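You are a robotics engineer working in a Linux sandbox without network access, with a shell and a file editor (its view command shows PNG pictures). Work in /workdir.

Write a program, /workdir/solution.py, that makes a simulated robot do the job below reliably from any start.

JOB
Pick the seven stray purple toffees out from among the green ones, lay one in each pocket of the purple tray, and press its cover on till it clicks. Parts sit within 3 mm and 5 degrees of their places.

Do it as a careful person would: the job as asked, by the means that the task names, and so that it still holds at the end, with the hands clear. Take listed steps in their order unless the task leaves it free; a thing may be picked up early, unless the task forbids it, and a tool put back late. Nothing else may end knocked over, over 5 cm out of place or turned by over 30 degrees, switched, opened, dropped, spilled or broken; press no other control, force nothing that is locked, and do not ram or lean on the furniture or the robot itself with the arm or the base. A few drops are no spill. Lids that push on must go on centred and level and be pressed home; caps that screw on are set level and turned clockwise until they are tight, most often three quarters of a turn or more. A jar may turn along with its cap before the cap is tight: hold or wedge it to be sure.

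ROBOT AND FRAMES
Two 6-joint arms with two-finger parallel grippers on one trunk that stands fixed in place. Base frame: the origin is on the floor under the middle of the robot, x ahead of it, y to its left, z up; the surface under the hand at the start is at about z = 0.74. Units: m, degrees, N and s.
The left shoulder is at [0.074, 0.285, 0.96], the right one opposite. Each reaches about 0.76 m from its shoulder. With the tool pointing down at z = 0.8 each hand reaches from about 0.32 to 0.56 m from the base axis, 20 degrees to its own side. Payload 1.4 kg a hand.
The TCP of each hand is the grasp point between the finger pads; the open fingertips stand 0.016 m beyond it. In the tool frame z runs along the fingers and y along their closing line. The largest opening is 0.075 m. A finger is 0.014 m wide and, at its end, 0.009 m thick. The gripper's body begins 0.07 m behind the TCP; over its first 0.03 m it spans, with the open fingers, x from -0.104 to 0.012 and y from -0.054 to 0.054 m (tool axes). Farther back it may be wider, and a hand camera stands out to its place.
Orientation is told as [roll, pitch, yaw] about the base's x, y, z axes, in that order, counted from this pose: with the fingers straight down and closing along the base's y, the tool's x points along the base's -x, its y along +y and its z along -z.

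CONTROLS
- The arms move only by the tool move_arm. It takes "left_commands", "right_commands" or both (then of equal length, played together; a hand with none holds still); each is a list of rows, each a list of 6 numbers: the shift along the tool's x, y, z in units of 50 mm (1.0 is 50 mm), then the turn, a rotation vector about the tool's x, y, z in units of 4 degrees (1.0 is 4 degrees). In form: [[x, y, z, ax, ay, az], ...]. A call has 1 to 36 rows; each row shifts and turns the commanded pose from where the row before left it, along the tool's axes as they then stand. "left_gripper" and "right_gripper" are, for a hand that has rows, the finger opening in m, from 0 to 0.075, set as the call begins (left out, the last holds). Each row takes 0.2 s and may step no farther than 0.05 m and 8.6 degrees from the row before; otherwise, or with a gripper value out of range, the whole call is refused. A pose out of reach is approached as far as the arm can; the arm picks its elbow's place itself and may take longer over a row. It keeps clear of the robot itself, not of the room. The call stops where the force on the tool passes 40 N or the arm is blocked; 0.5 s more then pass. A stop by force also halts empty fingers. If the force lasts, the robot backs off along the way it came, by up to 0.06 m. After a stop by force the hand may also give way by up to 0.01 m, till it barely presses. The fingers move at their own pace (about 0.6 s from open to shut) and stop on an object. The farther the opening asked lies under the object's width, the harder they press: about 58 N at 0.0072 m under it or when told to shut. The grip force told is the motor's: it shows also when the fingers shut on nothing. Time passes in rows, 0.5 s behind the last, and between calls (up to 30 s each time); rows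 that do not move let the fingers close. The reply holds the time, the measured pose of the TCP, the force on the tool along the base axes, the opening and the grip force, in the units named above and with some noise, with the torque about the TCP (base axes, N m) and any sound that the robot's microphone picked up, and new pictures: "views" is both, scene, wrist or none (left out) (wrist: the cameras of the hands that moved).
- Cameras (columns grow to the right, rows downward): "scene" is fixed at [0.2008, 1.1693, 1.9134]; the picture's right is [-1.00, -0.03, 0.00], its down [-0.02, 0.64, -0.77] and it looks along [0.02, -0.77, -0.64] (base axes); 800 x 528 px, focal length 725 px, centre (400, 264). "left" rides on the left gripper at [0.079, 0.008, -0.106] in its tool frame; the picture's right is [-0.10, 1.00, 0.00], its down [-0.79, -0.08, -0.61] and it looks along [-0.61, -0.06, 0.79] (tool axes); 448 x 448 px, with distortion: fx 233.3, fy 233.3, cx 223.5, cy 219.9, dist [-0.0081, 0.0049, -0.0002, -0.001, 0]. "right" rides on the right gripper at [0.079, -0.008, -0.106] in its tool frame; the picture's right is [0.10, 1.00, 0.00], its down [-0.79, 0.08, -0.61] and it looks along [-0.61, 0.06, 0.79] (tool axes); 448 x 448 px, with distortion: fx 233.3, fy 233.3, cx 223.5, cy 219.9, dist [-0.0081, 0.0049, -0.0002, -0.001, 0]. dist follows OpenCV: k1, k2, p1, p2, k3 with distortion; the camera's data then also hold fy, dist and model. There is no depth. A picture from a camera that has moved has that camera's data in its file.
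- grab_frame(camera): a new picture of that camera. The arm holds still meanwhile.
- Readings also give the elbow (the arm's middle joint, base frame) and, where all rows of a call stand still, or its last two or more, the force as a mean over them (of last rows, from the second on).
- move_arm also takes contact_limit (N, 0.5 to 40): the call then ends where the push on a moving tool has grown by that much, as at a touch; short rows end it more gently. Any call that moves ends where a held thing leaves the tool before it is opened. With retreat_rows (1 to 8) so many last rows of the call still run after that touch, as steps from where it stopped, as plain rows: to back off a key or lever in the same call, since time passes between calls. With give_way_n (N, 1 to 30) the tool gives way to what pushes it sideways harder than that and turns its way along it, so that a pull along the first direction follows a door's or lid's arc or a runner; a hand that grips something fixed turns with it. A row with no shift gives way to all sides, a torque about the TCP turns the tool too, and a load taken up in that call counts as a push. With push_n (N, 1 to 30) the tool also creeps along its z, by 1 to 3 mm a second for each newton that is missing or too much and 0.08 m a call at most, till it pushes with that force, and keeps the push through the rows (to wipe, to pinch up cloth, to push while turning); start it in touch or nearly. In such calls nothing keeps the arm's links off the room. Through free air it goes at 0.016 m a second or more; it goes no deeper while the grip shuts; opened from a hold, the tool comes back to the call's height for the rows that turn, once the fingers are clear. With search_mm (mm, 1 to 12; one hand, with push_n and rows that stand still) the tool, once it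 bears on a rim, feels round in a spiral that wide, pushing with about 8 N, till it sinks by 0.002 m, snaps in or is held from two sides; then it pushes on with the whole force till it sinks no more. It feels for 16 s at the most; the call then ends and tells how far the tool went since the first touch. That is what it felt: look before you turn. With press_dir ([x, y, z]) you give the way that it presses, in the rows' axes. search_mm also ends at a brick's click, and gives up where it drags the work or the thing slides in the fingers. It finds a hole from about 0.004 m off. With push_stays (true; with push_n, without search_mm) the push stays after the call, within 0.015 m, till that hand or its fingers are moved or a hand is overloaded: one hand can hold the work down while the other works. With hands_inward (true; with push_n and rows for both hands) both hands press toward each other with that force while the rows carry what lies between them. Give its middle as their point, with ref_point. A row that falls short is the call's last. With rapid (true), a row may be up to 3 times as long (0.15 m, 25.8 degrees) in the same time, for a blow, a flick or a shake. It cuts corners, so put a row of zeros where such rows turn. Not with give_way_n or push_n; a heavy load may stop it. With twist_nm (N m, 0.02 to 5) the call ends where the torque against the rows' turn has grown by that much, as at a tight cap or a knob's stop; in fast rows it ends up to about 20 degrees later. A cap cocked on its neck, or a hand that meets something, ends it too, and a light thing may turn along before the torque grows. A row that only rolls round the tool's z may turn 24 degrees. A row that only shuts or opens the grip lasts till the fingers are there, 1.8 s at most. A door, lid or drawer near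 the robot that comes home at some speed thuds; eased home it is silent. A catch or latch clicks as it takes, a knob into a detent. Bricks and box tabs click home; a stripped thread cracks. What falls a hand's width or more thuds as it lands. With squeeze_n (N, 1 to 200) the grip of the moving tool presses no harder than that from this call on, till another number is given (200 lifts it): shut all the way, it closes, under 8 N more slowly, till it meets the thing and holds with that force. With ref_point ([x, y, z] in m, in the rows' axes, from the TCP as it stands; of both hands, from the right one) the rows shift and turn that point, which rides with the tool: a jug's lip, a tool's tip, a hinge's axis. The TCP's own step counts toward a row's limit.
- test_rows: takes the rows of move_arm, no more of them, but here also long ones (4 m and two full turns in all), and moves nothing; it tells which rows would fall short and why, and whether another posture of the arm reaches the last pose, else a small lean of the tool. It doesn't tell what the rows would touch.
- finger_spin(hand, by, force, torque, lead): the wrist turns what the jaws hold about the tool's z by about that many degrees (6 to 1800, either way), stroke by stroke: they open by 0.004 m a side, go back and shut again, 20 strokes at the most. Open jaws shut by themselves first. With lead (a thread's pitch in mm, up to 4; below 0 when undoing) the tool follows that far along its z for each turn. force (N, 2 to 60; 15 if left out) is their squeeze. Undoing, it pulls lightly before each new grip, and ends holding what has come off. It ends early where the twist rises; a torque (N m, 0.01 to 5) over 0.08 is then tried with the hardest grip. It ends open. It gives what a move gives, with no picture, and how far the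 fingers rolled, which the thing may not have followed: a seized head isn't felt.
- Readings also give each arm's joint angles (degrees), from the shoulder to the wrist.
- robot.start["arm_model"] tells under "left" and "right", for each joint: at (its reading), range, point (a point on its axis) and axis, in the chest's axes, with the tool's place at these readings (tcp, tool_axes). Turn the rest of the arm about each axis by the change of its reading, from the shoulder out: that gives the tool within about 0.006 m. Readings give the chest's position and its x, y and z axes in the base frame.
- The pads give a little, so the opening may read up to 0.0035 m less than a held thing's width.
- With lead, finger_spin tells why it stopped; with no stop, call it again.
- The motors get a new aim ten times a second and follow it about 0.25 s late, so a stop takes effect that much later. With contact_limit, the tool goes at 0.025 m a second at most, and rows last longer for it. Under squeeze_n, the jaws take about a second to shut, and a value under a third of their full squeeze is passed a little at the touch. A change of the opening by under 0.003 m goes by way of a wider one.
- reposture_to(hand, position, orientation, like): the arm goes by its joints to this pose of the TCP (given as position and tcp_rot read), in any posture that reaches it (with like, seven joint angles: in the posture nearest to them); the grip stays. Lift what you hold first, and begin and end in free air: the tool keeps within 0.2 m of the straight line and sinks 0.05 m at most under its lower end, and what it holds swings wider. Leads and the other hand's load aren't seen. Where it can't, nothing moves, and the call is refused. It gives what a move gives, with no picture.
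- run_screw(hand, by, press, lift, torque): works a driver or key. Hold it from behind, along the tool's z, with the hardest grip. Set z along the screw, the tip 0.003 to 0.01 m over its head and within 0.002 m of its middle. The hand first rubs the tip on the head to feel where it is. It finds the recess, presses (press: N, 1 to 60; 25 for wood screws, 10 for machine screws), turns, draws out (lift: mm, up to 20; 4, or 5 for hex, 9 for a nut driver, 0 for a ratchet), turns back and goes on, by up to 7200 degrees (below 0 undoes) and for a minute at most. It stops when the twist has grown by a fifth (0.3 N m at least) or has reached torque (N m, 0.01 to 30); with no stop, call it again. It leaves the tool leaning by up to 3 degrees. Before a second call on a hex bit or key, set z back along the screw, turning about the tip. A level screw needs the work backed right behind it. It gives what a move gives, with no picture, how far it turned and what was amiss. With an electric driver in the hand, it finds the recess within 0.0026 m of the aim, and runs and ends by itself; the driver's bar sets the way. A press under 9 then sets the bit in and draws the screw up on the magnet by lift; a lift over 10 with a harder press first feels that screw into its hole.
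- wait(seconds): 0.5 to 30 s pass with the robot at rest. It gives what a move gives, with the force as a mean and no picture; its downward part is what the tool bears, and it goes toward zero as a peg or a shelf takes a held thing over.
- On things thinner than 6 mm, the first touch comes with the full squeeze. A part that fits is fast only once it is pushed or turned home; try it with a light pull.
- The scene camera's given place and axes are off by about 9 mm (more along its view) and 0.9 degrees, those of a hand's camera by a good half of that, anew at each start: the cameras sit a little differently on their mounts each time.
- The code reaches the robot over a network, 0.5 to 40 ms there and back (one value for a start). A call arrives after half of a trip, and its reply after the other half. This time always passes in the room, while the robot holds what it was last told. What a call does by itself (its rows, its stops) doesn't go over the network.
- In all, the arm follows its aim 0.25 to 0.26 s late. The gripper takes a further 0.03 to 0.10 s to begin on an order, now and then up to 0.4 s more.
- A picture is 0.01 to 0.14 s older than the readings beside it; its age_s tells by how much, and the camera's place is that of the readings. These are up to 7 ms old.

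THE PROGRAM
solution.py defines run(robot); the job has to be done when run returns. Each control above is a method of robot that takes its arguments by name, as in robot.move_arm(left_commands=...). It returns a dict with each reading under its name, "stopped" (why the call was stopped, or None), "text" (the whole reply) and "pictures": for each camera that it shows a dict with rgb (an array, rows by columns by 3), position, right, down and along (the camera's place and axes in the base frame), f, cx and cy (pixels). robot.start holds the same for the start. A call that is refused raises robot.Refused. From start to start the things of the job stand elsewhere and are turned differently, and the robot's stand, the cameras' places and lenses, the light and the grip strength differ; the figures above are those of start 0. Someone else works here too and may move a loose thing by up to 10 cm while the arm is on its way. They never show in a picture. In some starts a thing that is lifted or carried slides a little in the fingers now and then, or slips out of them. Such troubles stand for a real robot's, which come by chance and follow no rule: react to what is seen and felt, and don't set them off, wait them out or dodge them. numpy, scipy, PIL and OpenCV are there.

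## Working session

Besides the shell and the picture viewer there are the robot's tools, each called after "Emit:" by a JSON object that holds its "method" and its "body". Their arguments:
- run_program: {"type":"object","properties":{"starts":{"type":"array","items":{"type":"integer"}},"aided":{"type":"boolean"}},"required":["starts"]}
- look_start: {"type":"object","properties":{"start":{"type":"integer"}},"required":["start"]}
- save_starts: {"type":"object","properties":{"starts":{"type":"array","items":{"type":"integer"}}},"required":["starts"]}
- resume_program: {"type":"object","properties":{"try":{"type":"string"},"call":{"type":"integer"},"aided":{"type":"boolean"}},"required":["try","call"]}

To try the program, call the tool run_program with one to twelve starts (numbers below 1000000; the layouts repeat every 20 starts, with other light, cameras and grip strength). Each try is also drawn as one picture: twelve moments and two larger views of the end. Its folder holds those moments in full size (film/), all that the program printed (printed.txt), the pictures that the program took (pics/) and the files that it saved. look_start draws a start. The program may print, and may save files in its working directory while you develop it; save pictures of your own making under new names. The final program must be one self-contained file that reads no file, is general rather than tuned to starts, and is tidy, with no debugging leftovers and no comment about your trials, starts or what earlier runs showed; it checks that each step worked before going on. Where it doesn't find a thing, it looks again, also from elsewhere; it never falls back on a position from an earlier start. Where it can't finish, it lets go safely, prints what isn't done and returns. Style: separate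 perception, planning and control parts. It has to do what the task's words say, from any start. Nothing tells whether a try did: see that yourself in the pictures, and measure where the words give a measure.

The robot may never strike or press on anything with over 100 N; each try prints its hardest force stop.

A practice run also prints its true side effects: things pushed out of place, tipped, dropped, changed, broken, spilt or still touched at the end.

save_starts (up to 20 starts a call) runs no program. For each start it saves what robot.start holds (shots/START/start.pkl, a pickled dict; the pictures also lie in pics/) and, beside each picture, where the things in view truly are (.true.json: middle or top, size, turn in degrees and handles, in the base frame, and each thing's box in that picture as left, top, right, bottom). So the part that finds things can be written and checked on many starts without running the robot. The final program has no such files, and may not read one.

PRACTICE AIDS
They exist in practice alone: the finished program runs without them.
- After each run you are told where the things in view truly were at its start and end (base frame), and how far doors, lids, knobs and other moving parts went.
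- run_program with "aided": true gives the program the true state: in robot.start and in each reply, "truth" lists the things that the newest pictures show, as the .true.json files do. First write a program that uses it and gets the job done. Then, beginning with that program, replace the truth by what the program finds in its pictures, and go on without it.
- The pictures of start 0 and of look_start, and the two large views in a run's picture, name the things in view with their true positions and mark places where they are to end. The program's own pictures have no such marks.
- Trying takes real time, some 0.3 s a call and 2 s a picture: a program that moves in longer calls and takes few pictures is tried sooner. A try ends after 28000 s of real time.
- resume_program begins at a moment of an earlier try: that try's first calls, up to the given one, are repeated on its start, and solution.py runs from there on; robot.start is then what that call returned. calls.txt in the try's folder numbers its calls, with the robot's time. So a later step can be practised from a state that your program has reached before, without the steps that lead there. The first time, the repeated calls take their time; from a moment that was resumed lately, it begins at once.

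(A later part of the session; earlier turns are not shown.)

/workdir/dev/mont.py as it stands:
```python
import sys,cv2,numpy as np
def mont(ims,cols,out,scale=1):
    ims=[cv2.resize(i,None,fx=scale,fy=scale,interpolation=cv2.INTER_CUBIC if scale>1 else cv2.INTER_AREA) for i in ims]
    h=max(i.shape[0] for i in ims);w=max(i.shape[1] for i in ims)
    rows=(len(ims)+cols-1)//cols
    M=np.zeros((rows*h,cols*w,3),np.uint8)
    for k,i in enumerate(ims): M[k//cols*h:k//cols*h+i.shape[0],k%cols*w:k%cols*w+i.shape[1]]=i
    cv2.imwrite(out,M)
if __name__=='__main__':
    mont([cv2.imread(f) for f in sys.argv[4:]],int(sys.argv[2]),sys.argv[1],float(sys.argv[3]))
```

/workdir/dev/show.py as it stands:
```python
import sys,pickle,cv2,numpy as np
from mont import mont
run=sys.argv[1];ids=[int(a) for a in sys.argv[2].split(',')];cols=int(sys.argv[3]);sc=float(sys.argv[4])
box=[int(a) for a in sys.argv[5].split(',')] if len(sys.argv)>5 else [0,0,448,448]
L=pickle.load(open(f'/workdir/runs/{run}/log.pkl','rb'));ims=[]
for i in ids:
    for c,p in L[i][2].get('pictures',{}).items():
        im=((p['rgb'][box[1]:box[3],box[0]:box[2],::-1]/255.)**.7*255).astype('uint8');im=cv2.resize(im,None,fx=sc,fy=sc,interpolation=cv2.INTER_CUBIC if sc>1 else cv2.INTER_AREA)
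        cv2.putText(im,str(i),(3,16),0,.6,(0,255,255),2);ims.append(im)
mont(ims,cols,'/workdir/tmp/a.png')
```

Emit:
{"method": "run_program", "body": {"starts": [0,5,7,9,13,16,19,4]}}

```text
start 0: the program ran to its end; ended at 195 s after 122 calls; force stops 0; side effects: none; picture: runs/026_start0/film.png
truly, at the start (base frame, m): tasting tray middle [0.266, -0.291, 0.747], turned -78.0 degrees; purple toffee middle [0.201, 0.111, 0.752], turned -176.0 degrees; purple toffee middle [0.226, -0.034, 0.752], turned 180.0 degrees; purple toffee middle [0.285, 0.169, 0.752], turned 1.0 degrees; purple toffee middle [0.29, 0.069, 0.752], turned 146.0 degrees; purple toffee middle [0.323, -0.065, 0.752], turned -71.0 degrees; purple toffee middle [0.36, 0.139, 0.752], turned 21.0 degrees; purple toffee middle [0.398, 0.032, 0.752], turned -165.0 degrees; tray cover middle [0.484, -0.272, 0.765], turned -82.0 degrees; green toffee middle [0.236, 0.015, 0.752], turned -94.0 degrees; green toffee middle [0.319, 0.025, 0.752], turned 105.0 degrees; green toffee middle [0.315, -0.012, 0.752], turned -75.0 degrees; low sweet bin middle [0.303, 0.051, 0.765], turned -78.0 degrees; green toffee middle [0.212, 0.061, 0.752], turned 89.0 degrees; green toffee middle [0.276, 0.119, 0.752], turned -84.0 degrees; green toffee middle [0.367, 0.086, 0.752], turned -65.0 degrees
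truly, at the end (base frame, m): tasting tray middle [0.266, -0.291, 0.747], turned -78.0 degrees; purple toffee middle [0.201, 0.111, 0.752], turned -176.0 degrees; purple toffee middle [0.226, -0.034, 0.752], turned 180.0 degrees; purple toffee middle [0.285, 0.169, 0.752], turned 1.0 degrees; purple toffee middle [0.29, 0.069, 0.752], turned 146.0 degrees; purple toffee middle [0.323, -0.065, 0.752], turned -71.0 degrees; purple toffee middle [0.36, 0.139, 0.752], turned 21.0 degrees; purple toffee middle [0.398, 0.032, 0.752], turned -165.0 degrees; tray cover middle [0.266, -0.291, 0.772], turned -79.0 degrees; green toffee middle [0.315, -0.012, 0.752], turned -75.0 degrees; green toffee middle [0.319, 0.025, 0.752], turned 105.0 degrees; green toffee middle [0.407, -0.025, 0.752], turned 110.0 degrees; low sweet bin middle [0.303, 0.051, 0.765], turned -78.0 degrees; green toffee middle [0.41, -0.065, 0.752], turned -82.0 degrees; green toffee middle [0.367, 0.086, 0.752], turned -65.0 degrees; stand post middle [0.293, 0.375, 0.795], turned -90.0 degrees
drop 0.004
True
Trying again: the cover is not to be seen
Trying again: the cover is not to be seen
Trying again: the cover is not to be seen
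Trying again: the cover is not to be seen
False

start 5: the program ran to its end; ended at 154 s after 118 calls; force stops 0; side effects: none; picture: runs/026_start5/film.png
truly, at the start (base frame, m): tasting tray middle [0.242, -0.296, 0.747], turned -79.0 degrees; purple toffee middle [0.231, 0.143, 0.752], turned 176.0 degrees; purple toffee middle [0.235, -0.004, 0.752], turned 172.0 degrees; purple toffee middle [0.322, 0.189, 0.752], turned -7.0 degrees; purple toffee middle [0.313, 0.09, 0.752], turned 138.0 degrees; purple toffee middle [0.326, -0.048, 0.752], turned -79.0 degrees; purple toffee middle [0.392, 0.149, 0.752], turned 13.0 degrees; purple toffee middle [0.415, 0.037, 0.752], turned -173.0 degrees; tray cover middle [0.538, -0.272, 0.765], turned -20.0 degrees; green toffee middle [0.252, 0.044, 0.752], turned -102.0 degrees; green toffee middle [0.326, 0.005, 0.752], turned -83.0 degrees; green toffee middle [0.335, 0.042, 0.752], turned 97.0 degrees; green toffee middle [0.235, 0.093, 0.752], turned 81.0 degrees; low sweet bin middle [0.324, 0.069, 0.765], turned -86.0 degrees; green toffee middle [0.247, -0.066, 0.752], turned 103.0 degrees; green toffee middle [0.306, 0.141, 0.752], turned -92.0 degrees
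truly, at the end (base frame, m): tasting tray middle [0.242, -0.296, 0.747], turned -79.0 degrees; purple toffee middle [0.231, 0.143, 0.752], turned 176.0 degrees; purple toffee middle [0.235, -0.004, 0.752], turned 172.0 degrees; purple toffee middle [0.322, 0.189, 0.752], turned -7.0 degrees; purple toffee middle [0.313, 0.09, 0.752], turned 138.0 degrees; purple toffee middle [0.326, -0.048, 0.752], turned -79.0 degrees; purple toffee middle [0.392, 0.149, 0.752], turned 13.0 degrees; purple toffee middle [0.415, 0.037, 0.752], turned -173.0 degrees; tray cover middle [0.242, -0.296, 0.771], turned 101.0 degrees; stand post middle [0.293, 0.375, 0.795], turned -90.0 degrees; stand post middle [0.293, 0.305, 0.795], turned -90.0 degrees; lollipop sign middle [0.385, 0.34, 0.807], turned -90.0 degrees; parts holder middle [0.338, 0.34, 0.75], turned -90.0 degrees; green toffee middle [0.247, -0.066, 0.752], turned 103.0 degrees; stand base middle [0.318, 0.565, 0.753], turned -90.0 degrees; stand shelf middle [0.193, 0.565, 0.749], turned -90.0 degrees
Trying again: the load slipped out
drop 0.05
True
True

start 7: the program ran to its end; ended at 183 s after 130 calls; force stops 0; side effects: none; picture: runs/026_start7/film.png
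truly, at the start (base frame, m): tasting tray middle [0.335, -0.53, 0.747], turned -64.0 degrees; purple toffee middle [0.24, -0.134, 0.752], turned 172.0 degrees; purple toffee middle [0.235, -0.281, 0.752], turned 168.0 degrees; purple toffee middle [0.334, -0.094, 0.752], turned -11.0 degrees; purple toffee middle [0.319, -0.193, 0.752], turned 134.0 degrees; purple toffee middle [0.322, -0.331, 0.752], turned -83.0 degrees; purple toffee middle [0.401, -0.139, 0.752], turned 9.0 degrees; purple toffee middle [0.417, -0.252, 0.752], turned -177.0 degrees; tray cover middle [0.602, -0.401, 0.765], turned -100.0 degrees; stand post middle [0.343, 0.055, 0.795], turned -90.0 degrees; green toffee middle [0.255, -0.079, 0.752], turned -89.0 degrees; green toffee middle [0.315, -0.141, 0.752], turned -96.0 degrees; green toffee middle [0.242, -0.344, 0.752], turned 99.0 degrees; stand post middle [0.343, 0.125, 0.795], turned -90.0 degrees; green toffee middle [0.408, -0.349, 0.752], turned -94.0 degrees; green toffee middle [0.241, -0.185, 0.752], turned 77.0 degrees
truly, at the end (base frame, m): tasting tray middle [0.336, -0.53, 0.747], turned -64.0 degrees; purple toffee middle [0.24, -0.134, 0.752], turned 172.0 degrees; purple toffee middle [0.235, -0.281, 0.752], turned 168.0 degrees; purple toffee middle [0.334, -0.094, 0.752], turned -11.0 degrees; purple toffee middle [0.319, -0.193, 0.752], turned 134.0 degrees; purple toffee middle [0.322, -0.331, 0.752], turned -83.0 degrees; purple toffee middle [0.401, -0.139, 0.752], turned 9.0 degrees; purple toffee middle [0.417, -0.252, 0.752], turned -177.0 degrees; tray cover middle [0.336, -0.53, 0.771], turned 116.0 degrees; stand shelf middle [0.243, 0.315, 0.749], turned -90.0 degrees; green toffee middle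 [0.408, -0.349, 0.752], turned -94.0 degrees; stand base middle [0.368, 0.315, 0.753], turned -90.0 degrees; green toffee middle [0.242, -0.344, 0.752], turned 99.0 degrees; green toffee middle [0.413, -0.309, 0.752], turned 98.0 degrees; green toffee middle [0.326, -0.278, 0.752], turned -87.0 degrees; stand post middle [0.343, 0.125, 0.795], turned -90.0 degrees
drop 0.0
True
Trying again: the cover is not to be seen
True

start 9: the program ran to its end; ended at 192 s after 120 calls; force stops 0; side effects: none; picture: runs/026_start9/film.png
truly, at the start (base frame, m): tasting tray middle [0.238, -0.232, 0.747], turned -94.0 degrees; purple toffee middle [0.287, 0.138, 0.752], turned 172.0 degrees; purple toffee middle [0.283, -0.009, 0.752], turned 168.0 degrees; purple toffee middle [0.381, 0.178, 0.752], turned -11.0 degrees; purple toffee middle [0.366, 0.079, 0.752], turned 134.0 degrees; purple toffee middle [0.371, -0.059, 0.752], turned -83.0 degrees; purple toffee middle [0.448, 0.133, 0.752], turned 9.0 degrees; purple toffee middle [0.465, 0.02, 0.752], turned -177.0 degrees; tray cover middle [0.504, -0.283, 0.765], turned -58.0 degrees; stand post middle [0.293, 0.375, 0.795], turned -90.0 degrees; lollipop sign middle [0.385, 0.34, 0.807], turned -90.0 degrees; stand post middle [0.293, 0.305, 0.795], turned -90.0 degrees; parts holder middle [0.338, 0.34, 0.75], turned -90.0 degrees; stand base middle [0.318, 0.565, 0.753], turned -90.0 degrees; stand shelf middle [0.193, 0.565, 0.749], turned -90.0 degrees; green toffee middle [0.291, -0.072, 0.752], turned 99.0 degrees
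truly, at the end (base frame, m): tasting tray middle [0.238, -0.232, 0.747], turned -94.0 degrees; purple toffee middle [0.287, 0.138, 0.752], turned 172.0 degrees; purple toffee middle [0.283, -0.009, 0.752], turned 168.0 degrees; purple toffee middle [0.381, 0.178, 0.752], turned -11.0 degrees; purple toffee middle [0.366, 0.079, 0.752], turned 134.0 degrees; purple toffee middle [0.371, -0.059, 0.752], turned -83.0 degrees; purple toffee middle [0.448, 0.133, 0.752], turned 9.0 degrees; purple toffee middle [0.465, 0.02, 0.752], turned -177.0 degrees; tray cover middle [0.249, -0.227, 0.778], turned -94.0 degrees; green toffee middle [0.374, -0.006, 0.752], turned -87.0 degrees; green toffee middle [0.385, 0.03, 0.752], turned 93.0 degrees; green toffee middle [0.302, 0.037, 0.752], turned -106.0 degrees; low sweet bin middle [0.375, 0.058, 0.765], turned -90.0 degrees; green toffee middle [0.291, -0.072, 0.752], turned 99.0 degrees; green toffee middle [0.288, 0.087, 0.752], turned 77.0 degrees; stand post middle [0.293, 0.375, 0.795], turned -90.0 degrees
drop 0.012
True
Trying again: the cover is not to be seen
Trying again: the cover is not to be seen
Trying again: the cover is not to be seen
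Trying again: the cover is not to be seen
False

start 13: the program ran to its end; ended at 134 s after 105 calls; force stops 0; side effects: none; picture: runs/026_start13/film.png
truly, at the start (base frame, m): tasting tray middle [0.246, -0.289, 0.747], turned -77.0 degrees; purple toffee middle [0.188, 0.124, 0.752], turned 177.0 degrees; purple toffee middle [0.195, -0.023, 0.752], turned 173.0 degrees; purple toffee middle [0.278, 0.172, 0.752], turned -6.0 degrees; purple toffee middle [0.272, 0.072, 0.752], turned 139.0 degrees; purple toffee middle [0.287, -0.065, 0.752], turned -78.0 degrees; purple toffee middle [0.349, 0.133, 0.752], turned 14.0 degrees; purple toffee middle [0.374, 0.021, 0.752], turned -172.0 degrees; tray cover middle [0.506, -0.282, 0.765], turned -42.0 degrees; green toffee middle [0.286, -0.012, 0.752], turned -82.0 degrees; green toffee middle [0.295, 0.025, 0.752], turned 98.0 degrees; low sweet bin middle [0.282, 0.052, 0.765], turned -85.0 degrees; green toffee middle [0.211, 0.025, 0.752], turned -101.0 degrees; green toffee middle [0.208, -0.085, 0.752], turned 104.0 degrees; green toffee middle [0.376, -0.036, 0.752], turned 103.0 degrees; green toffee middle [0.193, 0.073, 0.752], turned 82.0 degrees
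truly, at the end (base frame, m): tasting tray middle [0.246, -0.289, 0.747], turned -77.0 degrees; purple toffee middle [0.188, 0.124, 0.752], turned 177.0 degrees; purple toffee middle [0.195, -0.023, 0.752], turned 173.0 degrees; purple toffee middle [0.278, 0.172, 0.752], turned -6.0 degrees; purple toffee middle [0.272, 0.072, 0.752], turned 139.0 degrees; purple toffee middle [0.287, -0.065, 0.752], turned -78.0 degrees; purple toffee middle [0.349, 0.133, 0.752], turned 14.0 degrees; purple toffee middle [0.374, 0.021, 0.752], turned -172.0 degrees; tray cover middle [0.246, -0.289, 0.771], turned -77.0 degrees; lollipop sign middle [0.385, 0.34, 0.807], turned -90.0 degrees; parts holder middle [0.338, 0.34, 0.75], turned -90.0 degrees; green toffee middle [0.208, -0.085, 0.752], turned 104.0 degrees; green toffee middle [0.374, -0.076, 0.752], turned -89.0 degrees; green toffee middle [0.376, -0.036, 0.752], turned 103.0 degrees; green toffee middle [0.286, -0.012, 0.752], turned -82.0 degrees; green toffee middle [0.354, 0.186, 0.752], turned 96.0 degrees
drop 0.012
True
True

start 16: the program ran to its end; ended at 120 s after 92 calls; force stops 0; side effects: none; picture: runs/026_start16/film.png
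truly, at the start (base frame, m): tasting tray middle [0.24, -0.27, 0.747], turned -88.0 degrees; purple toffee middle [0.217, 0.1, 0.752], turned 175.0 degrees; purple toffee middle [0.22, -0.047, 0.752], turned 171.0 degrees; purple toffee middle [0.309, 0.145, 0.752], turned -8.0 degrees; purple toffee middle [0.299, 0.045, 0.752], turned 137.0 degrees; purple toffee middle [0.31, -0.092, 0.752], turned -80.0 degrees; purple toffee middle [0.378, 0.103, 0.752], turned 12.0 degrees; purple toffee middle [0.4, -0.009, 0.752], turned -174.0 degrees; tray cover middle [0.443, -0.309, 0.765], turned -98.0 degrees; green toffee middle [0.237, 0.0, 0.752], turned -103.0 degrees; green toffee middle [0.311, -0.039, 0.752], turned -84.0 degrees; green toffee middle [0.321, -0.003, 0.752], turned 96.0 degrees; low sweet bin middle [0.309, 0.025, 0.765], turned -87.0 degrees; green toffee middle [0.221, 0.049, 0.752], turned 80.0 degrees; green toffee middle [0.231, -0.11, 0.752], turned 102.0 degrees; green toffee middle [0.292, 0.097, 0.752], turned -93.0 degrees
truly, at the end (base frame, m): tasting tray middle [0.24, -0.27, 0.747], turned -88.0 degrees; purple toffee middle [0.217, 0.1, 0.752], turned 175.0 degrees; purple toffee middle [0.22, -0.047, 0.752], turned 171.0 degrees; purple toffee middle [0.309, 0.145, 0.752], turned -8.0 degrees; purple toffee middle [0.299, 0.045, 0.752], turned 137.0 degrees; purple toffee middle [0.31, -0.092, 0.752], turned -80.0 degrees; purple toffee middle [0.378, 0.103, 0.752], turned 12.0 degrees; purple toffee middle [0.4, -0.009, 0.752], turned -174.0 degrees; tray cover middle [0.24, -0.27, 0.771], turned -88.0 degrees; stand post middle [0.293, 0.375, 0.795], turned -90.0 degrees; stand post middle [0.293, 0.305, 0.795], turned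 -90.0 degrees; lollipop sign middle [0.385, 0.34, 0.807], turned -90.0 degrees; green toffee middle [0.231, -0.11, 0.752], turned 102.0 degrees; parts holder middle [0.338, 0.34, 0.75], turned -90.0 degrees; green toffee middle [0.397, -0.106, 0.752], turned -91.0 degrees; green toffee middle [0.311, -0.039, 0.752], turned -84.0 degrees
drop 0.05
True
True

start 19: the program ran to its end; ended at 136 s after 102 calls; force stops 0; side effects: none; picture: runs/026_start19/film.png
truly, at the start (base frame, m): tasting tray middle [0.256, -0.275, 0.747], turned -104.0 degrees; purple toffee middle [0.313, 0.119, 0.752], turned 174.0 degrees; purple toffee middle [0.312, -0.028, 0.752], turned 170.0 degrees; purple toffee middle [0.406, 0.162, 0.752], turned -9.0 degrees; purple toffee middle [0.394, 0.062, 0.752], turned 136.0 degrees; purple toffee middle [0.402, -0.075, 0.752], turned -81.0 degrees; purple toffee middle [0.474, 0.119, 0.752], turned 11.0 degrees; purple toffee middle [0.493, 0.006, 0.752], turned -175.0 degrees; tray cover middle [0.5, -0.277, 0.765], turned 157.0 degrees; stand post middle [0.293, 0.375, 0.795], turned -90.0 degrees; lollipop sign middle [0.385, 0.34, 0.807], turned -90.0 degrees; stand post middle [0.293, 0.305, 0.795], turned -90.0 degrees; parts holder middle [0.338, 0.34, 0.75], turned -90.0 degrees; stand base middle [0.318, 0.565, 0.753], turned -90.0 degrees; stand shelf middle [0.193, 0.565, 0.749], turned -90.0 degrees; green toffee middle [0.322, -0.091, 0.752], turned 101.0 degrees
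truly, at the end (base frame, m): tasting tray middle [0.256, -0.275, 0.747], turned -104.0 degrees; purple toffee middle [0.313, 0.119, 0.752], turned 174.0 degrees; purple toffee middle [0.312, -0.028, 0.752], turned 170.0 degrees; purple toffee middle [0.406, 0.162, 0.752], turned -9.0 degrees; purple toffee middle [0.394, 0.062, 0.752], turned 136.0 degrees; purple toffee middle [0.402, -0.075, 0.752], turned -81.0 degrees; purple toffee middle [0.474, 0.119, 0.752], turned 11.0 degrees; purple toffee middle [0.493, 0.006, 0.752], turned -175.0 degrees; tray cover middle [0.256, -0.275, 0.771], turned -104.0 degrees; stand post middle [0.293, 0.375, 0.795], turned -90.0 degrees; lollipop sign middle [0.385, 0.34, 0.807], turned -90.0 degrees; stand post middle [0.293, 0.305, 0.795], turned -90.0 degrees; green toffee middle [0.322, -0.091, 0.752], turned 101.0 degrees; parts holder middle [0.338, 0.34, 0.75], turned -90.0 degrees; stand base middle [0.318, 0.565, 0.753], turned -90.0 degrees; stand shelf middle [0.193, 0.565, 0.749], turned -90.0 degrees
Trying again: the cover has moved
drop 0.004
True
True

start 4: the program ran to its end; ended at 163 s after 123 calls; force stops 0; side effects: none; picture: runs/026_start4/film.png
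truly, at the start (base frame, m): tasting tray middle [0.242, -0.272, 0.747], turned -97.0 degrees; purple toffee middle [0.236, 0.135, 0.752], turned 172.0 degrees; purple toffee middle [0.23, -0.012, 0.752], turned 168.0 degrees; purple toffee middle [0.331, 0.174, 0.752], turned -11.0 degrees; purple toffee middle [0.315, 0.075, 0.752], turned 134.0 degrees; purple toffee middle [0.318, -0.063, 0.752], turned -83.0 degrees; purple toffee middle [0.397, 0.129, 0.752], turned 9.0 degrees; purple toffee middle [0.413, 0.016, 0.752], turned -177.0 degrees; tray cover middle [0.501, -0.298, 0.765], turned -143.0 degrees; green toffee middle [0.251, 0.034, 0.752], turned -106.0 degrees; green toffee middle [0.322, -0.01, 0.752], turned -87.0 degrees; green toffee middle [0.334, 0.026, 0.752], turned 93.0 degrees; green toffee middle [0.238, -0.075, 0.752], turned 99.0 degrees; low sweet bin middle [0.324, 0.054, 0.765], turned -90.0 degrees; green toffee middle [0.237, 0.084, 0.752], turned 77.0 degrees; green toffee middle [0.311, 0.127, 0.752], turned -96.0 degrees
truly, at the end (base frame, m): tasting tray middle [0.242, -0.272, 0.747], turned -97.0 degrees; purple toffee middle [0.236, 0.135, 0.752], turned 172.0 degrees; purple toffee middle [0.23, -0.012, 0.752], turned 168.0 degrees; purple toffee middle [0.331, 0.174, 0.752], turned -11.0 degrees; purple toffee middle [0.315, 0.075, 0.752], turned 134.0 degrees; purple toffee middle [0.318, -0.063, 0.752], turned -83.0 degrees; purple toffee middle [0.397, 0.129, 0.752], turned 9.0 degrees; purple toffee middle [0.413, 0.016, 0.752], turned -177.0 degrees; tray cover middle [0.242, -0.272, 0.771], turned -97.0 degrees; lollipop sign middle [0.385, 0.34, 0.807], turned -90.0 degrees; stand post middle [0.293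, 0.305, 0.795], turned -90.0 degrees; green toffee middle [0.238, -0.075, 0.752], turned 99.0 degrees; parts holder middle [0.338, 0.34, 0.75], turned -90.0 degrees; green toffee middle [0.404, -0.081, 0.752], turned -94.0 degrees; green toffee middle [0.409, -0.041, 0.752], turned 98.0 degrees; green toffee middle [0.322, -0.01, 0.752], turned -87.0 degrees
drop 0.012
True
Trying again: the load slipped out
True
```

```bash
cd /workdir; grep -n "search_cover\|# cover" runs/026_start0/trace.txt | sed -n 14,50p | cut -c1-170; grep -n "search_cover\|# cover" runs/026_start9/trace.txt | sed -n 14,44p | cut -c1-170; cat runs/026_start19/trace.txt | sed -n 10,30p | cut -c1-170
```

```text
40:37 56.1 persist>take_cover>locate_cover>search_cover>look_at>swing r [0.4902, -0.3994, 0.9049] [4.0, -5.1, -13.4] F[-0.1, 0.7, -0.2] w0.0042 g0.0  
41:   # cover [0. 0. 0.] [0. 0.] 0 0.37
42:39 58.9 persist>take_cover>locate_cover>search_cover>look_at>swing r [0.5791, -0.3379, 0.8958] [1.9, -18.4, -4.5] F[-1.6, 0.3, -1.3] w0.0042 g0.0  
43:40 59.7 persist>take_cover>locate_cover>search_cover>look_at>swing r [0.5792, -0.3379, 0.8958] [1.9, -18.4, -4.5] F[-1.1, 0.3, -0.4] w0.0042 g0.1  
44:   # cover [0. 0. 0.] [0. 0.] 0 0.37
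45:42 62.8 persist>take_cover>locate_cover>search_cover>look_at>swing r [0.4012, -0.3094, 0.897] [1.5, 2.2, -1.0] F[1.1, -0.7, 0.1] w0.0042 g0.0  
46:   # cover [0. 0. 0.] [0. 0.] 0 0.37
47:44 66.7 persist>take_cover>locate_cover>search_cover>look_at>swing r [0.505, -0.1389, 0.8965] [1.3, -8.0, 20.3] F[0.0, -0.4, -0.3] w0.0042 g0.1  
48:45 67.4 persist>take_cover>locate_cover>search_cover>look_at>swing r [0.505, -0.1389, 0.8965] [1.3, -8.0, 20.3] F[0.7, -0.6, -0.8] w0.0042 g0.1  
49:   # cover [0. 0. 0.] [0. 0.] 0 0.37
50:46 71.5 persist>take_cover>locate_cover>search_cover>look_at>swing r [0.5603, -0.4054, 0.886] [8.0, -27.3, -9.6] F[-4.9, 4.1, -0.6] w0.0042 g0.1 stopped in row 13 (rig
51:47 72.2 persist>take_cover>locate_cover>search_cover>look_at>swing r [0.5613, -0.406, 0.8857] [7.4, -27.5, -10.0] F[1.7, 1.8, -0.3] w0.0042 g0.1  
52:48 73.0 persist>take_cover>locate_cover>search_cover>look_at>swing r [0.5613, -0.406, 0.8857] [7.4, -27.5, -10.0] F[1.2, 2.1, -0.4] w0.0042 g0.0  
53:   # cover [0. 0. 0.] [0. 0.] 0 0.37
54:50 76.5 persist>take_cover>locate_cover>search_cover>look_at>swing r [0.3002, -0.3526, 0.9007] [1.8, 2.0, -13.9] F[1.4, -0.2, -0.1] w0.0042 g0.0  
55:51 77.3 persist>take_cover>locate_cover>search_cover>look_at>swing r [0.3002, -0.3526, 0.9007] [1.8, 2.0, -13.9] F[0.6, -0.7, -0.3] w0.0042 g0.0  
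56:   # cover [0. 0. 0.] [0. 0.] 0 0.37
57:52 79.5 persist>take_cover>locate_cover>search_cover>look_at>swing r [0.3245, -0.3917, 0.9092] [1.3, 1.8, -21.8] F[0.2, 1.1, 0.2] w0.0042 g0.0 stopped in row 4 (right 
58:53 80.2 persist>take_cover>locate_cover>search_cover>look_at>swing r [0.3246, -0.3918, 0.9092] [1.3, 1.8, -21.8] F[0.2, -0.1, 0.9] w0.0042 g0.1  
59:   # cover [0. 0. 0.] [0. 0.] 0 0.37
60:55 85.3 persist>take_cover>locate_cover>search_cover>look_at>swing r [0.3518, -0.0036, 0.9037] [2.3, 2.0, 45.8] F[0.2, -0.1, -0.3] w0.0042 g0.0  
61:56 86.0 persist>take_cover>locate_cover>search_cover>look_at>swing r [0.3518, -0.0036, 0.9036] [2.3, 2.0, 45.8] F[-0.6, 0.0, 0.1] w0.0042 g0.1  
62:   # cover [0. 0. 0.] [0. 0.] 0 0.37
63:58 90.0 persist>take_cover>locate_cover>search_cover>look_at>swing r [0.4957, -0.3045, 0.8968] [2.0, -7.2, -0.6] F[2.5, 0.5, 1.1] w0.0042 g0.0  
64:   # cover [0. 0. 0.] [0. 0.] 0 0.37
65:59 92.4 persist>take_cover>locate_cover>search_cover>look_at>swing r [0.4929, -0.4008, 0.9052] [3.7, -5.5, -13.6] F[3.3, -0.2, 0.8] w0.0042 g0.0 stopped in row 6 (righ
66:60 93.2 persist>take_cover>locate_cover>search_cover>look_at>swing r [0.4952, -0.4009, 0.9047] [3.7, -6.0, -13.6] F[3.5, 1.0, 0.7] w0.0042 g0.0  
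67:61 93.9 persist>take_cover>locate_cover>search_cover>look_at>swing r [0.4951, -0.4009, 0.9046] [3.7, -6.0, -13.6] F[2.3, 0.0, 0.6] w0.0042 g0.1  
68:   # cover [0. 0. 0.] [0. 0.] 0 0.37
69:63 96.5 persist>take_cover>locate_cover>search_cover>look_at>swing r [0.5757, -0.3386, 0.8928] [1.8, -17.5, -4.5] F[-0.1, 0.4, 0.3] w0.0042 g0.0  
70:64 97.2 persist>take_cover>locate_cover>search_cover>look_at>swing r [0.5757, -0.3386, 0.8928] [1.8, -17.5, -4.5] F[-0.2, -0.4, 0.0] w0.0042 g0.0  
71:   # cover [0. 0. 0.] [0. 0.] 0 0.37
72:66 100.4 persist>take_cover>locate_cover>search_cover>look_at>swing r [0.3998, -0.3088, 0.8974] [1.4, 2.4, -1.0] F[0.6, 0.0, -0.3] w0.0042 g0.0  
73:   # cover [0. 0. 0.] [0. 0.] 0 0.37
74:68 104.0 persist>take_cover>locate_cover>search_cover>look_at>swing r [0.502, -0.1392, 0.897] [1.5, -7.5, 20.3] F[-3.2, -0.1, -1.1] w0.0042 g0.1  
75:   # cover [0. 0. 0.] [0. 0.] 0 0.37
76:69 108.0 persist>take_cover>locate_cover>search_cover>look_at>swing r [0.5564, -0.4038, 0.8849] [8.6, -26.7, -9.5] F[-4.2, 3.1, -1.2] w0.0042 g0.1 stopped in row 13 (r
42:   # cover [0. 0. 0.] [0. 0.] 0 0.37
43:40 57.7 persist>take_cover>locate_cover>search_cover>look_at>swing r [0.5774, -0.3368, 0.8902] [1.0, -20.0, -4.1] F[-1.9, -0.5, -0.7] w0.0037 g0.0  
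44:   # cover [0. 0. 0.] [0. 0.] 0 0.37
45:42 60.9 persist>take_cover>locate_cover>search_cover>look_at>swing r [0.4001, -0.3074, 0.8919] [0.6, 0.1, -1.1] F[1.8, -0.4, 0.4] w0.0037 g0.1  
46:   # cover [0. 0. 0.] [0. 0.] 0 0.37
47:44 64.4 persist>take_cover>locate_cover>search_cover>look_at>swing r [0.5034, -0.1377, 0.8933] [0.6, -9.9, 20.3] F[-1.6, -0.8, -0.8] w0.0037 g0.1  
48:   # cover [0. 0. 0.] [0. 0.] 0 0.37
49:45 68.4 persist>take_cover>locate_cover>search_cover>look_at>swing r [0.5613, -0.4079, 0.8946] [4.9, -15.3, -13.2] F[-10.3, 3.8, -2.7] w0.0037 g0.1 stopped in row 14 (
50:46 69.2 persist>take_cover>locate_cover>search_cover>look_at>swing r [0.5642, -0.4088, 0.8954] [4.7, -15.9, -13.1] F[0.7, 1.2, 0.9] w0.0037 g0.0  
51:47 69.9 persist>take_cover>locate_cover>search_cover>look_at>swing r [0.5642, -0.4088, 0.8953] [4.7, -15.9, -13.1] F[0.1, 1.7, -0.2] w0.0037 g0.1  
52:   # cover [0. 0. 0.] [0. 0.] 0 0.37
53:49 73.8 persist>take_cover>locate_cover>search_cover>look_at>swing r [0.2987, -0.3547, 0.8927] [0.3, 0.1, -13.4] F[2.1, 0.4, -0.8] w0.0037 g0.0  
54:   # cover [0. 0. 0.] [0. 0.] 0 0.37
55:50 76.2 persist>take_cover>locate_cover>search_cover>look_at>swing r [0.3112, -0.3939, 0.9072] [0.3, 4.9, -20.9] F[-0.2, 1.4, -0.2] w0.0037 g0.0 stopped in row 5 (righ
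56:51 76.9 persist>take_cover>locate_cover>search_cover>look_at>swing r [0.3114, -0.394, 0.907] [0.3, 4.9, -20.9] F[-0.3, 1.7, -0.2] w0.0037 g0.0  
57:   # cover [0. 0. 0.] [0. 0.] 0 0.37
58:53 81.8 persist>take_cover>locate_cover>search_cover>look_at>swing r [0.3549, -0.0069, 0.8929] [0.2, -0.1, 45.4] F[-1.3, -1.4, -0.6] w0.0037 g0.2  
59:54 82.5 persist>take_cover>locate_cover>search_cover>look_at>swing r [0.3549, -0.0069, 0.8929] [0.2, -0.1, 45.4] F[-0.8, -0.8, -0.9] w0.0037 g0.0  
60:   # cover [0. 0. 0.] [0. 0.] 0 0.37
61:56 86.5 persist>take_cover>locate_cover>search_cover>look_at>swing r [0.502, -0.3067, 0.8921] [0.2, -9.9, -0.6] F[2.3, 0.0, -0.1] w0.0037 g0.0  
62:   # cover [0. 0. 0.] [0. 0.] 0 0.37
63:57 89.0 persist>take_cover>locate_cover>search_cover>look_at>swing r [0.4948, -0.4064, 0.9015] [2.9, -8.1, -14.0] F[0.3, 0.9, 0.3] w0.0037 g0.1 stopped in row 6 (right
64:58 89.8 persist>take_cover>locate_cover>search_cover>look_at>swing r [0.4955, -0.4061, 0.9014] [2.9, -8.2, -14.0] F[0.6, 1.7, -0.6] w0.0037 g0.0  
65:59 90.5 persist>take_cover>locate_cover>search_cover>look_at>swing r [0.4956, -0.4061, 0.9014] [2.9, -8.2, -14.0] F[0.8, 1.3, 1.1] w0.0037 g0.1  
66:   # cover [0. 0. 0.] [0. 0.] 0 0.37
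67:61 93.1 persist>take_cover>locate_cover>search_cover>look_at>swing r [0.5807, -0.3384, 0.8894] [0.8, -20.2, -4.3] F[0.4, 0.0, -0.5] w0.0037 g0.0  
68:62 93.9 persist>take_cover>locate_cover>search_cover>look_at>swing r [0.5807, -0.3384, 0.8894] [0.8, -20.2, -4.3] F[0.3, -1.0, 0.2] w0.0037 g0.0  
69:   # cover [0. 0. 0.] [0. 0.] 0 0.37
70:64 97.0 persist>take_cover>locate_cover>search_cover>look_at>swing r [0.4008, -0.309, 0.8913] [0.5, -0.1, -1.2] F[0.3, -0.7, 0.4] w0.0037 g0.0  
71:   # cover [0. 0. 0.] [0. 0.] 0 0.37
72:66 100.5 persist>take_cover>locate_cover>search_cover>look_at>swing r [0.5056, -0.1372, 0.893] [0.5, -10.2, 20.2] F[-3.2, -1.0, -0.8] w0.0037 g0.0  
   # level match_bin 5 [398.94  49.43 740.  ] -88.83 186 272 [-1.82  1.91 -3.06] True
   # bin score 79.85
   # level match_bin 5 [399.05  49.41 740.  ] -88.84 187 272 [-1.85  1.89 -3.18] True
12 21.4 persist>drop>take_cover>locate_cover>search_cover>look_at>swing r [0.49, -0.305, 0.9076] [1.7, -11.7, -0.2] F[-1.6, 0.7, -0.3] w0.0035 g0.0  
   # cover [ 501.32 -278.51  737.67] [0.53 0.51] 157.66 0.75
14 26.6 persist>drop>take_cover>grip_cover>swing r [0.5012, -0.2795, 0.8287] [1.1, 10.2, -111.8] F[-0.4, 0.6, 0.1] w0.0362 g0.1  
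   # cover [0. 0. 0.] [0. 0.] 0 0.37
16 31.8 persist>drop>take_cover>locate_cover>search_cover>look_at>swing r [0.4926, -0.3025, 0.9051] [2.2, -11.8, -0.8] F[1.4, -0.4, 0.6] w0.0046 g0.0  
   # cover [ 545.45 -348.54  739.4 ] [0.08 0.1 ] 160.49 0.84
18 36.9 persist>drop>take_cover>grip_cover>swing r [0.5447, -0.3498, 0.83] [1.7, 10.0, -108.8] F[-2.6, 1.4, -0.2] w0.036 g0.0  
19 37.6 persist>drop>take_cover>grip_cover>swing r [0.5447, -0.3498, 0.83] [1.7, 10.0, -108.8] F[-1.9, 1.0, -0.4] w0.036 g0.0  
   # cover [ 544.94 -351.35  742.07] [0.38 0.02] 160.17 0.84
   # steer [ -0.23  -2.86 -10.11   0.3    0.16  -0.78]
21 39.5 persist>drop>take_cover>grip_cover>steer>nudge r [0.5452, -0.3516, 0.8231] [1.6, 10.3, -109.8] F[-0.5, 0.1, 1.3] w0.036 g0.1  
22 40.3 persist>drop>take_cover>grip_cover>steer>nudge r [0.5451, -0.3516, 0.823] [1.6, 10.3, -109.8] F[0.4, -0.1, 0.8] w0.036 g0.1  
   # cover [ 545.13 -351.16  741.9 ] [ 0.34 -0.09] 160.21 0.84
   # steer [-0.44 -0.87 -3.28  0.02  0.19  0.26]
24 42.7 persist>drop>take_cover>grip_cover>nudge r [0.5442, -0.3517, 0.7921] [1.2, 10.3, -109.9] F[-1.1, 0.3, 0.4] w0.036 g0.1  
   # cover [ 544.87 -351.64  742.23] [ 0.31 -0.17] 160.17 0.79
   # steer [ 0.2  -1.25  0.94 -0.12 -0.18  0.27]
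26 46.4 persist>drop>take_cover>grip_cover>grip r [0.5454, -0.3522, 0.792] [1.6, 10.3, -109.8] F[0.7, 0.8, 0.6] w0.0154 g41.7  
```

```bash
cd /workdir; grep -h "stopped in" runs/026_start0/trace.txt runs/026_start9/trace.txt | cut -c1-520 | head -6; echo; grep -l "stopped in" runs/02[0-3]*/trace.txt; grep -h "stopped in" runs/02[1-3]*/trace.txt | cut -c1-330 | head -20; cd dev; python3 show.py 026_start0 37,42,48,51,53,56 3 1
```

```text
35 54.7 persist>take_cover>locate_cover>search_cover>look_at>swing r [0.4901, -0.3987, 0.9059] [4.2, -5.1, -13.3] F[7.1, 0.8, 0.9] w0.0042 g0.0 stopped in row 6 (right hand): the arm was blocked (forearm on something outside); the commanded pose is now the measured one 
46 71.5 persist>take_cover>locate_cover>search_cover>look_at>swing r [0.5603, -0.4054, 0.886] [8.0, -27.3, -9.6] F[-4.9, 4.1, -0.6] w0.0042 g0.1 stopped in row 13 (right hand): the arm was blocked (hand on something outside); the commanded pose is now the measured one 
52 79.5 persist>take_cover>locate_cover>search_cover>look_at>swing r [0.3245, -0.3917, 0.9092] [1.3, 1.8, -21.8] F[0.2, 1.1, 0.2] w0.0042 g0.0 stopped in row 4 (right hand): the arm was blocked (forearm on something outside); the commanded pose is now the measured one 
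59 92.4 persist>take_cover>locate_cover>search_cover>look_at>swing r [0.4929, -0.4008, 0.9052] [3.7, -5.5, -13.6] F[3.3, -0.2, 0.8] w0.0042 g0.0 stopped in row 6 (right hand): the arm was blocked (forearm on something outside); the commanded pose is now the measured one 
69 108.0 persist>take_cover>locate_cover>search_cover>look_at>swing r [0.5564, -0.4038, 0.8849] [8.6, -26.7, -9.5] F[-4.2, 3.1, -1.2] w0.0042 g0.1 stopped in row 13 (right hand): the arm was blocked (hand on something outside); the commanded pose is now the measured one 
74 115.5 persist>take_cover>locate_cover>search_cover>look_at>swing r [0.31, -0.387, 0.9185] [1.0, 7.5, -21.1] F[1.5, 0.1, 0.4] w0.0042 g0.2 stopped in row 5 (right hand): the arm was blocked; the commanded pose is now the measured one 

runs/020_start0/trace.txt
runs/020_start8/trace.txt
runs/021_start1/trace.txt
runs/021_start2/trace.txt
runs/021_start23/trace.txt
runs/023_start2/trace.txt
runs/023_start37/trace.txt
498 635.1 persist>centre_toffees>centre_toffee>steer>nudge r [0.3194, -0.1945, 0.7777] [2.2, 5.6, 1.8] F[2.0, -1.3, 1.4] w0.0253 g0.0 stopped in row 1 (right hand): the held thing left the tool; the commanded pose is now the measured one 
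691 950.7 persist>centre_toffees>centre_toffee>steer>nudge r [0.3041, -0.2928, 0.7753] [-1.4, -0.1, -1.9] F[2.8, -0.6, -0.6] w0.0281 g0.0 stopped in row 1 (right hand): the held thing left the tool; the commanded pose is now the measured one 
692 951.4 persist>centre_toffees>centre_toffee>steer>nudge r [0.3051, -0.2927, 0.7747] [-1.2, -0.4, -2.2] F[-0.7, -0.2, 0.3] w0.0247 g0.2 stopped in row 1 (right hand): the held thing left the tool; the commanded pose is now the measured one 
732 1001.0 persist>take_cover>steer>nudge r [0.5714, -0.2432, 0.7955] [-3.8, -5.7, 37.2] F[-10.5, -1.2, 0.0] w0.034 g0.1 stopped in row 1 (right hand): the force on the tool passed its limit at 40 N (the readings are from after the stop); the commanded pose is now the measured one 
735 1003.6 persist>recover>rise r [0.5701, -0.2439, 0.795] [-3.7, -5.4, 37.1] F[-10.2, -1.4, 0.6] w0.0343 g0.0 stopped in row 2 (right hand): the force on the tool passed its limit at 40 N (the readings are from after the stop); the commanded pose is now the measured one 
745 1013.9 persist>take_cover>steer>nudge r [0.5793, -0.2433, 0.8028] [-4.7, -7.4, 37.0] F[-5.4, -2.2, -0.7] w0.034 g0.0 stopped in row 2 (right hand): the force on the tool passed its limit at 40 N (the readings are from after the stop); the commanded pose is now the measured one 
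748 1016.4 persist>take_cover>steer>nudge r [0.57, -0.2457, 0.794] [-3.8, -5.6, 36.7] F[7.2, 0.6, 0.9] w0.034 g0.1 stopped in row 2 (right hand): the force on the tool passed its limit at 40 N (the readings are from after the stop); the commanded pose is now the measured one 
752 1020.1 persist>recover>rise r [0.5795, -0.2429, 0.8022] [-4.8, -7.4, 37.0] F[-3.6, -0.6, 0.0] w0.0342 g0.1 stopped in row 2 (right hand): the force on the tool passed its limit at 40 N (the readings are from after the stop); the commanded pose is now the measured one 
764 1031.6 persist>take_cover>steer>nudge r [0.5803, -0.2509, 0.8044] [-4.9, -8.3, 36.2] F[5.6, 0.7, -2.8] w0.0335 g0.1 stopped in row 2 (right hand): the force on the tool passed its limit at 40 N (the readings are from after the stop); the commanded pose is now the measured one [('right hand out of reach, approached as far as 
769 1036.2 persist>recover>rise r [0.5939, -0.25, 0.8177] [-6.3, -10.9, 36.4] F[7.8, 0.5, -1.1] w0.0335 g0.1 stopped in row 2 (right hand): the force on the tool passed its limit at 40 N (the readings are from after the stop); the commanded pose is now the measured one 
786 929.0 persist>recover>set_down>release>grip r [0.3339, 0.0769, 0.7568] [4.8, -21.6, 76.1] F[-0.1, -0.9, 0.7] w0.0374 g0.1 stopped in row 1 (right hand): the force on the tool passed its limit at 40 N (the readings are from after the stop); the commanded pose is now the measured one 
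572 791.0 persist>centre_toffees>centre_toffee>steer>nudge r [0.2304, -0.2205, 0.7729] [0.1, 5.6, -1.9] F[-0.1, 0.2, 1.5] w0.0247 g2.4 stopped in row 1 (right hand): the held thing left the tool; the commanded pose is now the measured one 
586 809.6 persist>centre_toffees>centre_toffee>grip r [0.3077, -0.2956, 0.7782] [-1.2, -0.8, -3.2] F[-0.4, -0.3, -0.4] w0.0251 g0.0 stopped in row 4 (right hand): the held thing left the tool; the commanded pose is now the measured one 
736 1037.8 persist>take_cover>rise r [0.4599, -0.3036, 0.8298] [-0.8, 11.3, -30.2] F[-0.5, 0.1, 1.0] w0.0002 g0.8 stopped in row 1 (right hand): the held thing left the tool; the commanded pose is now the measured one 
```

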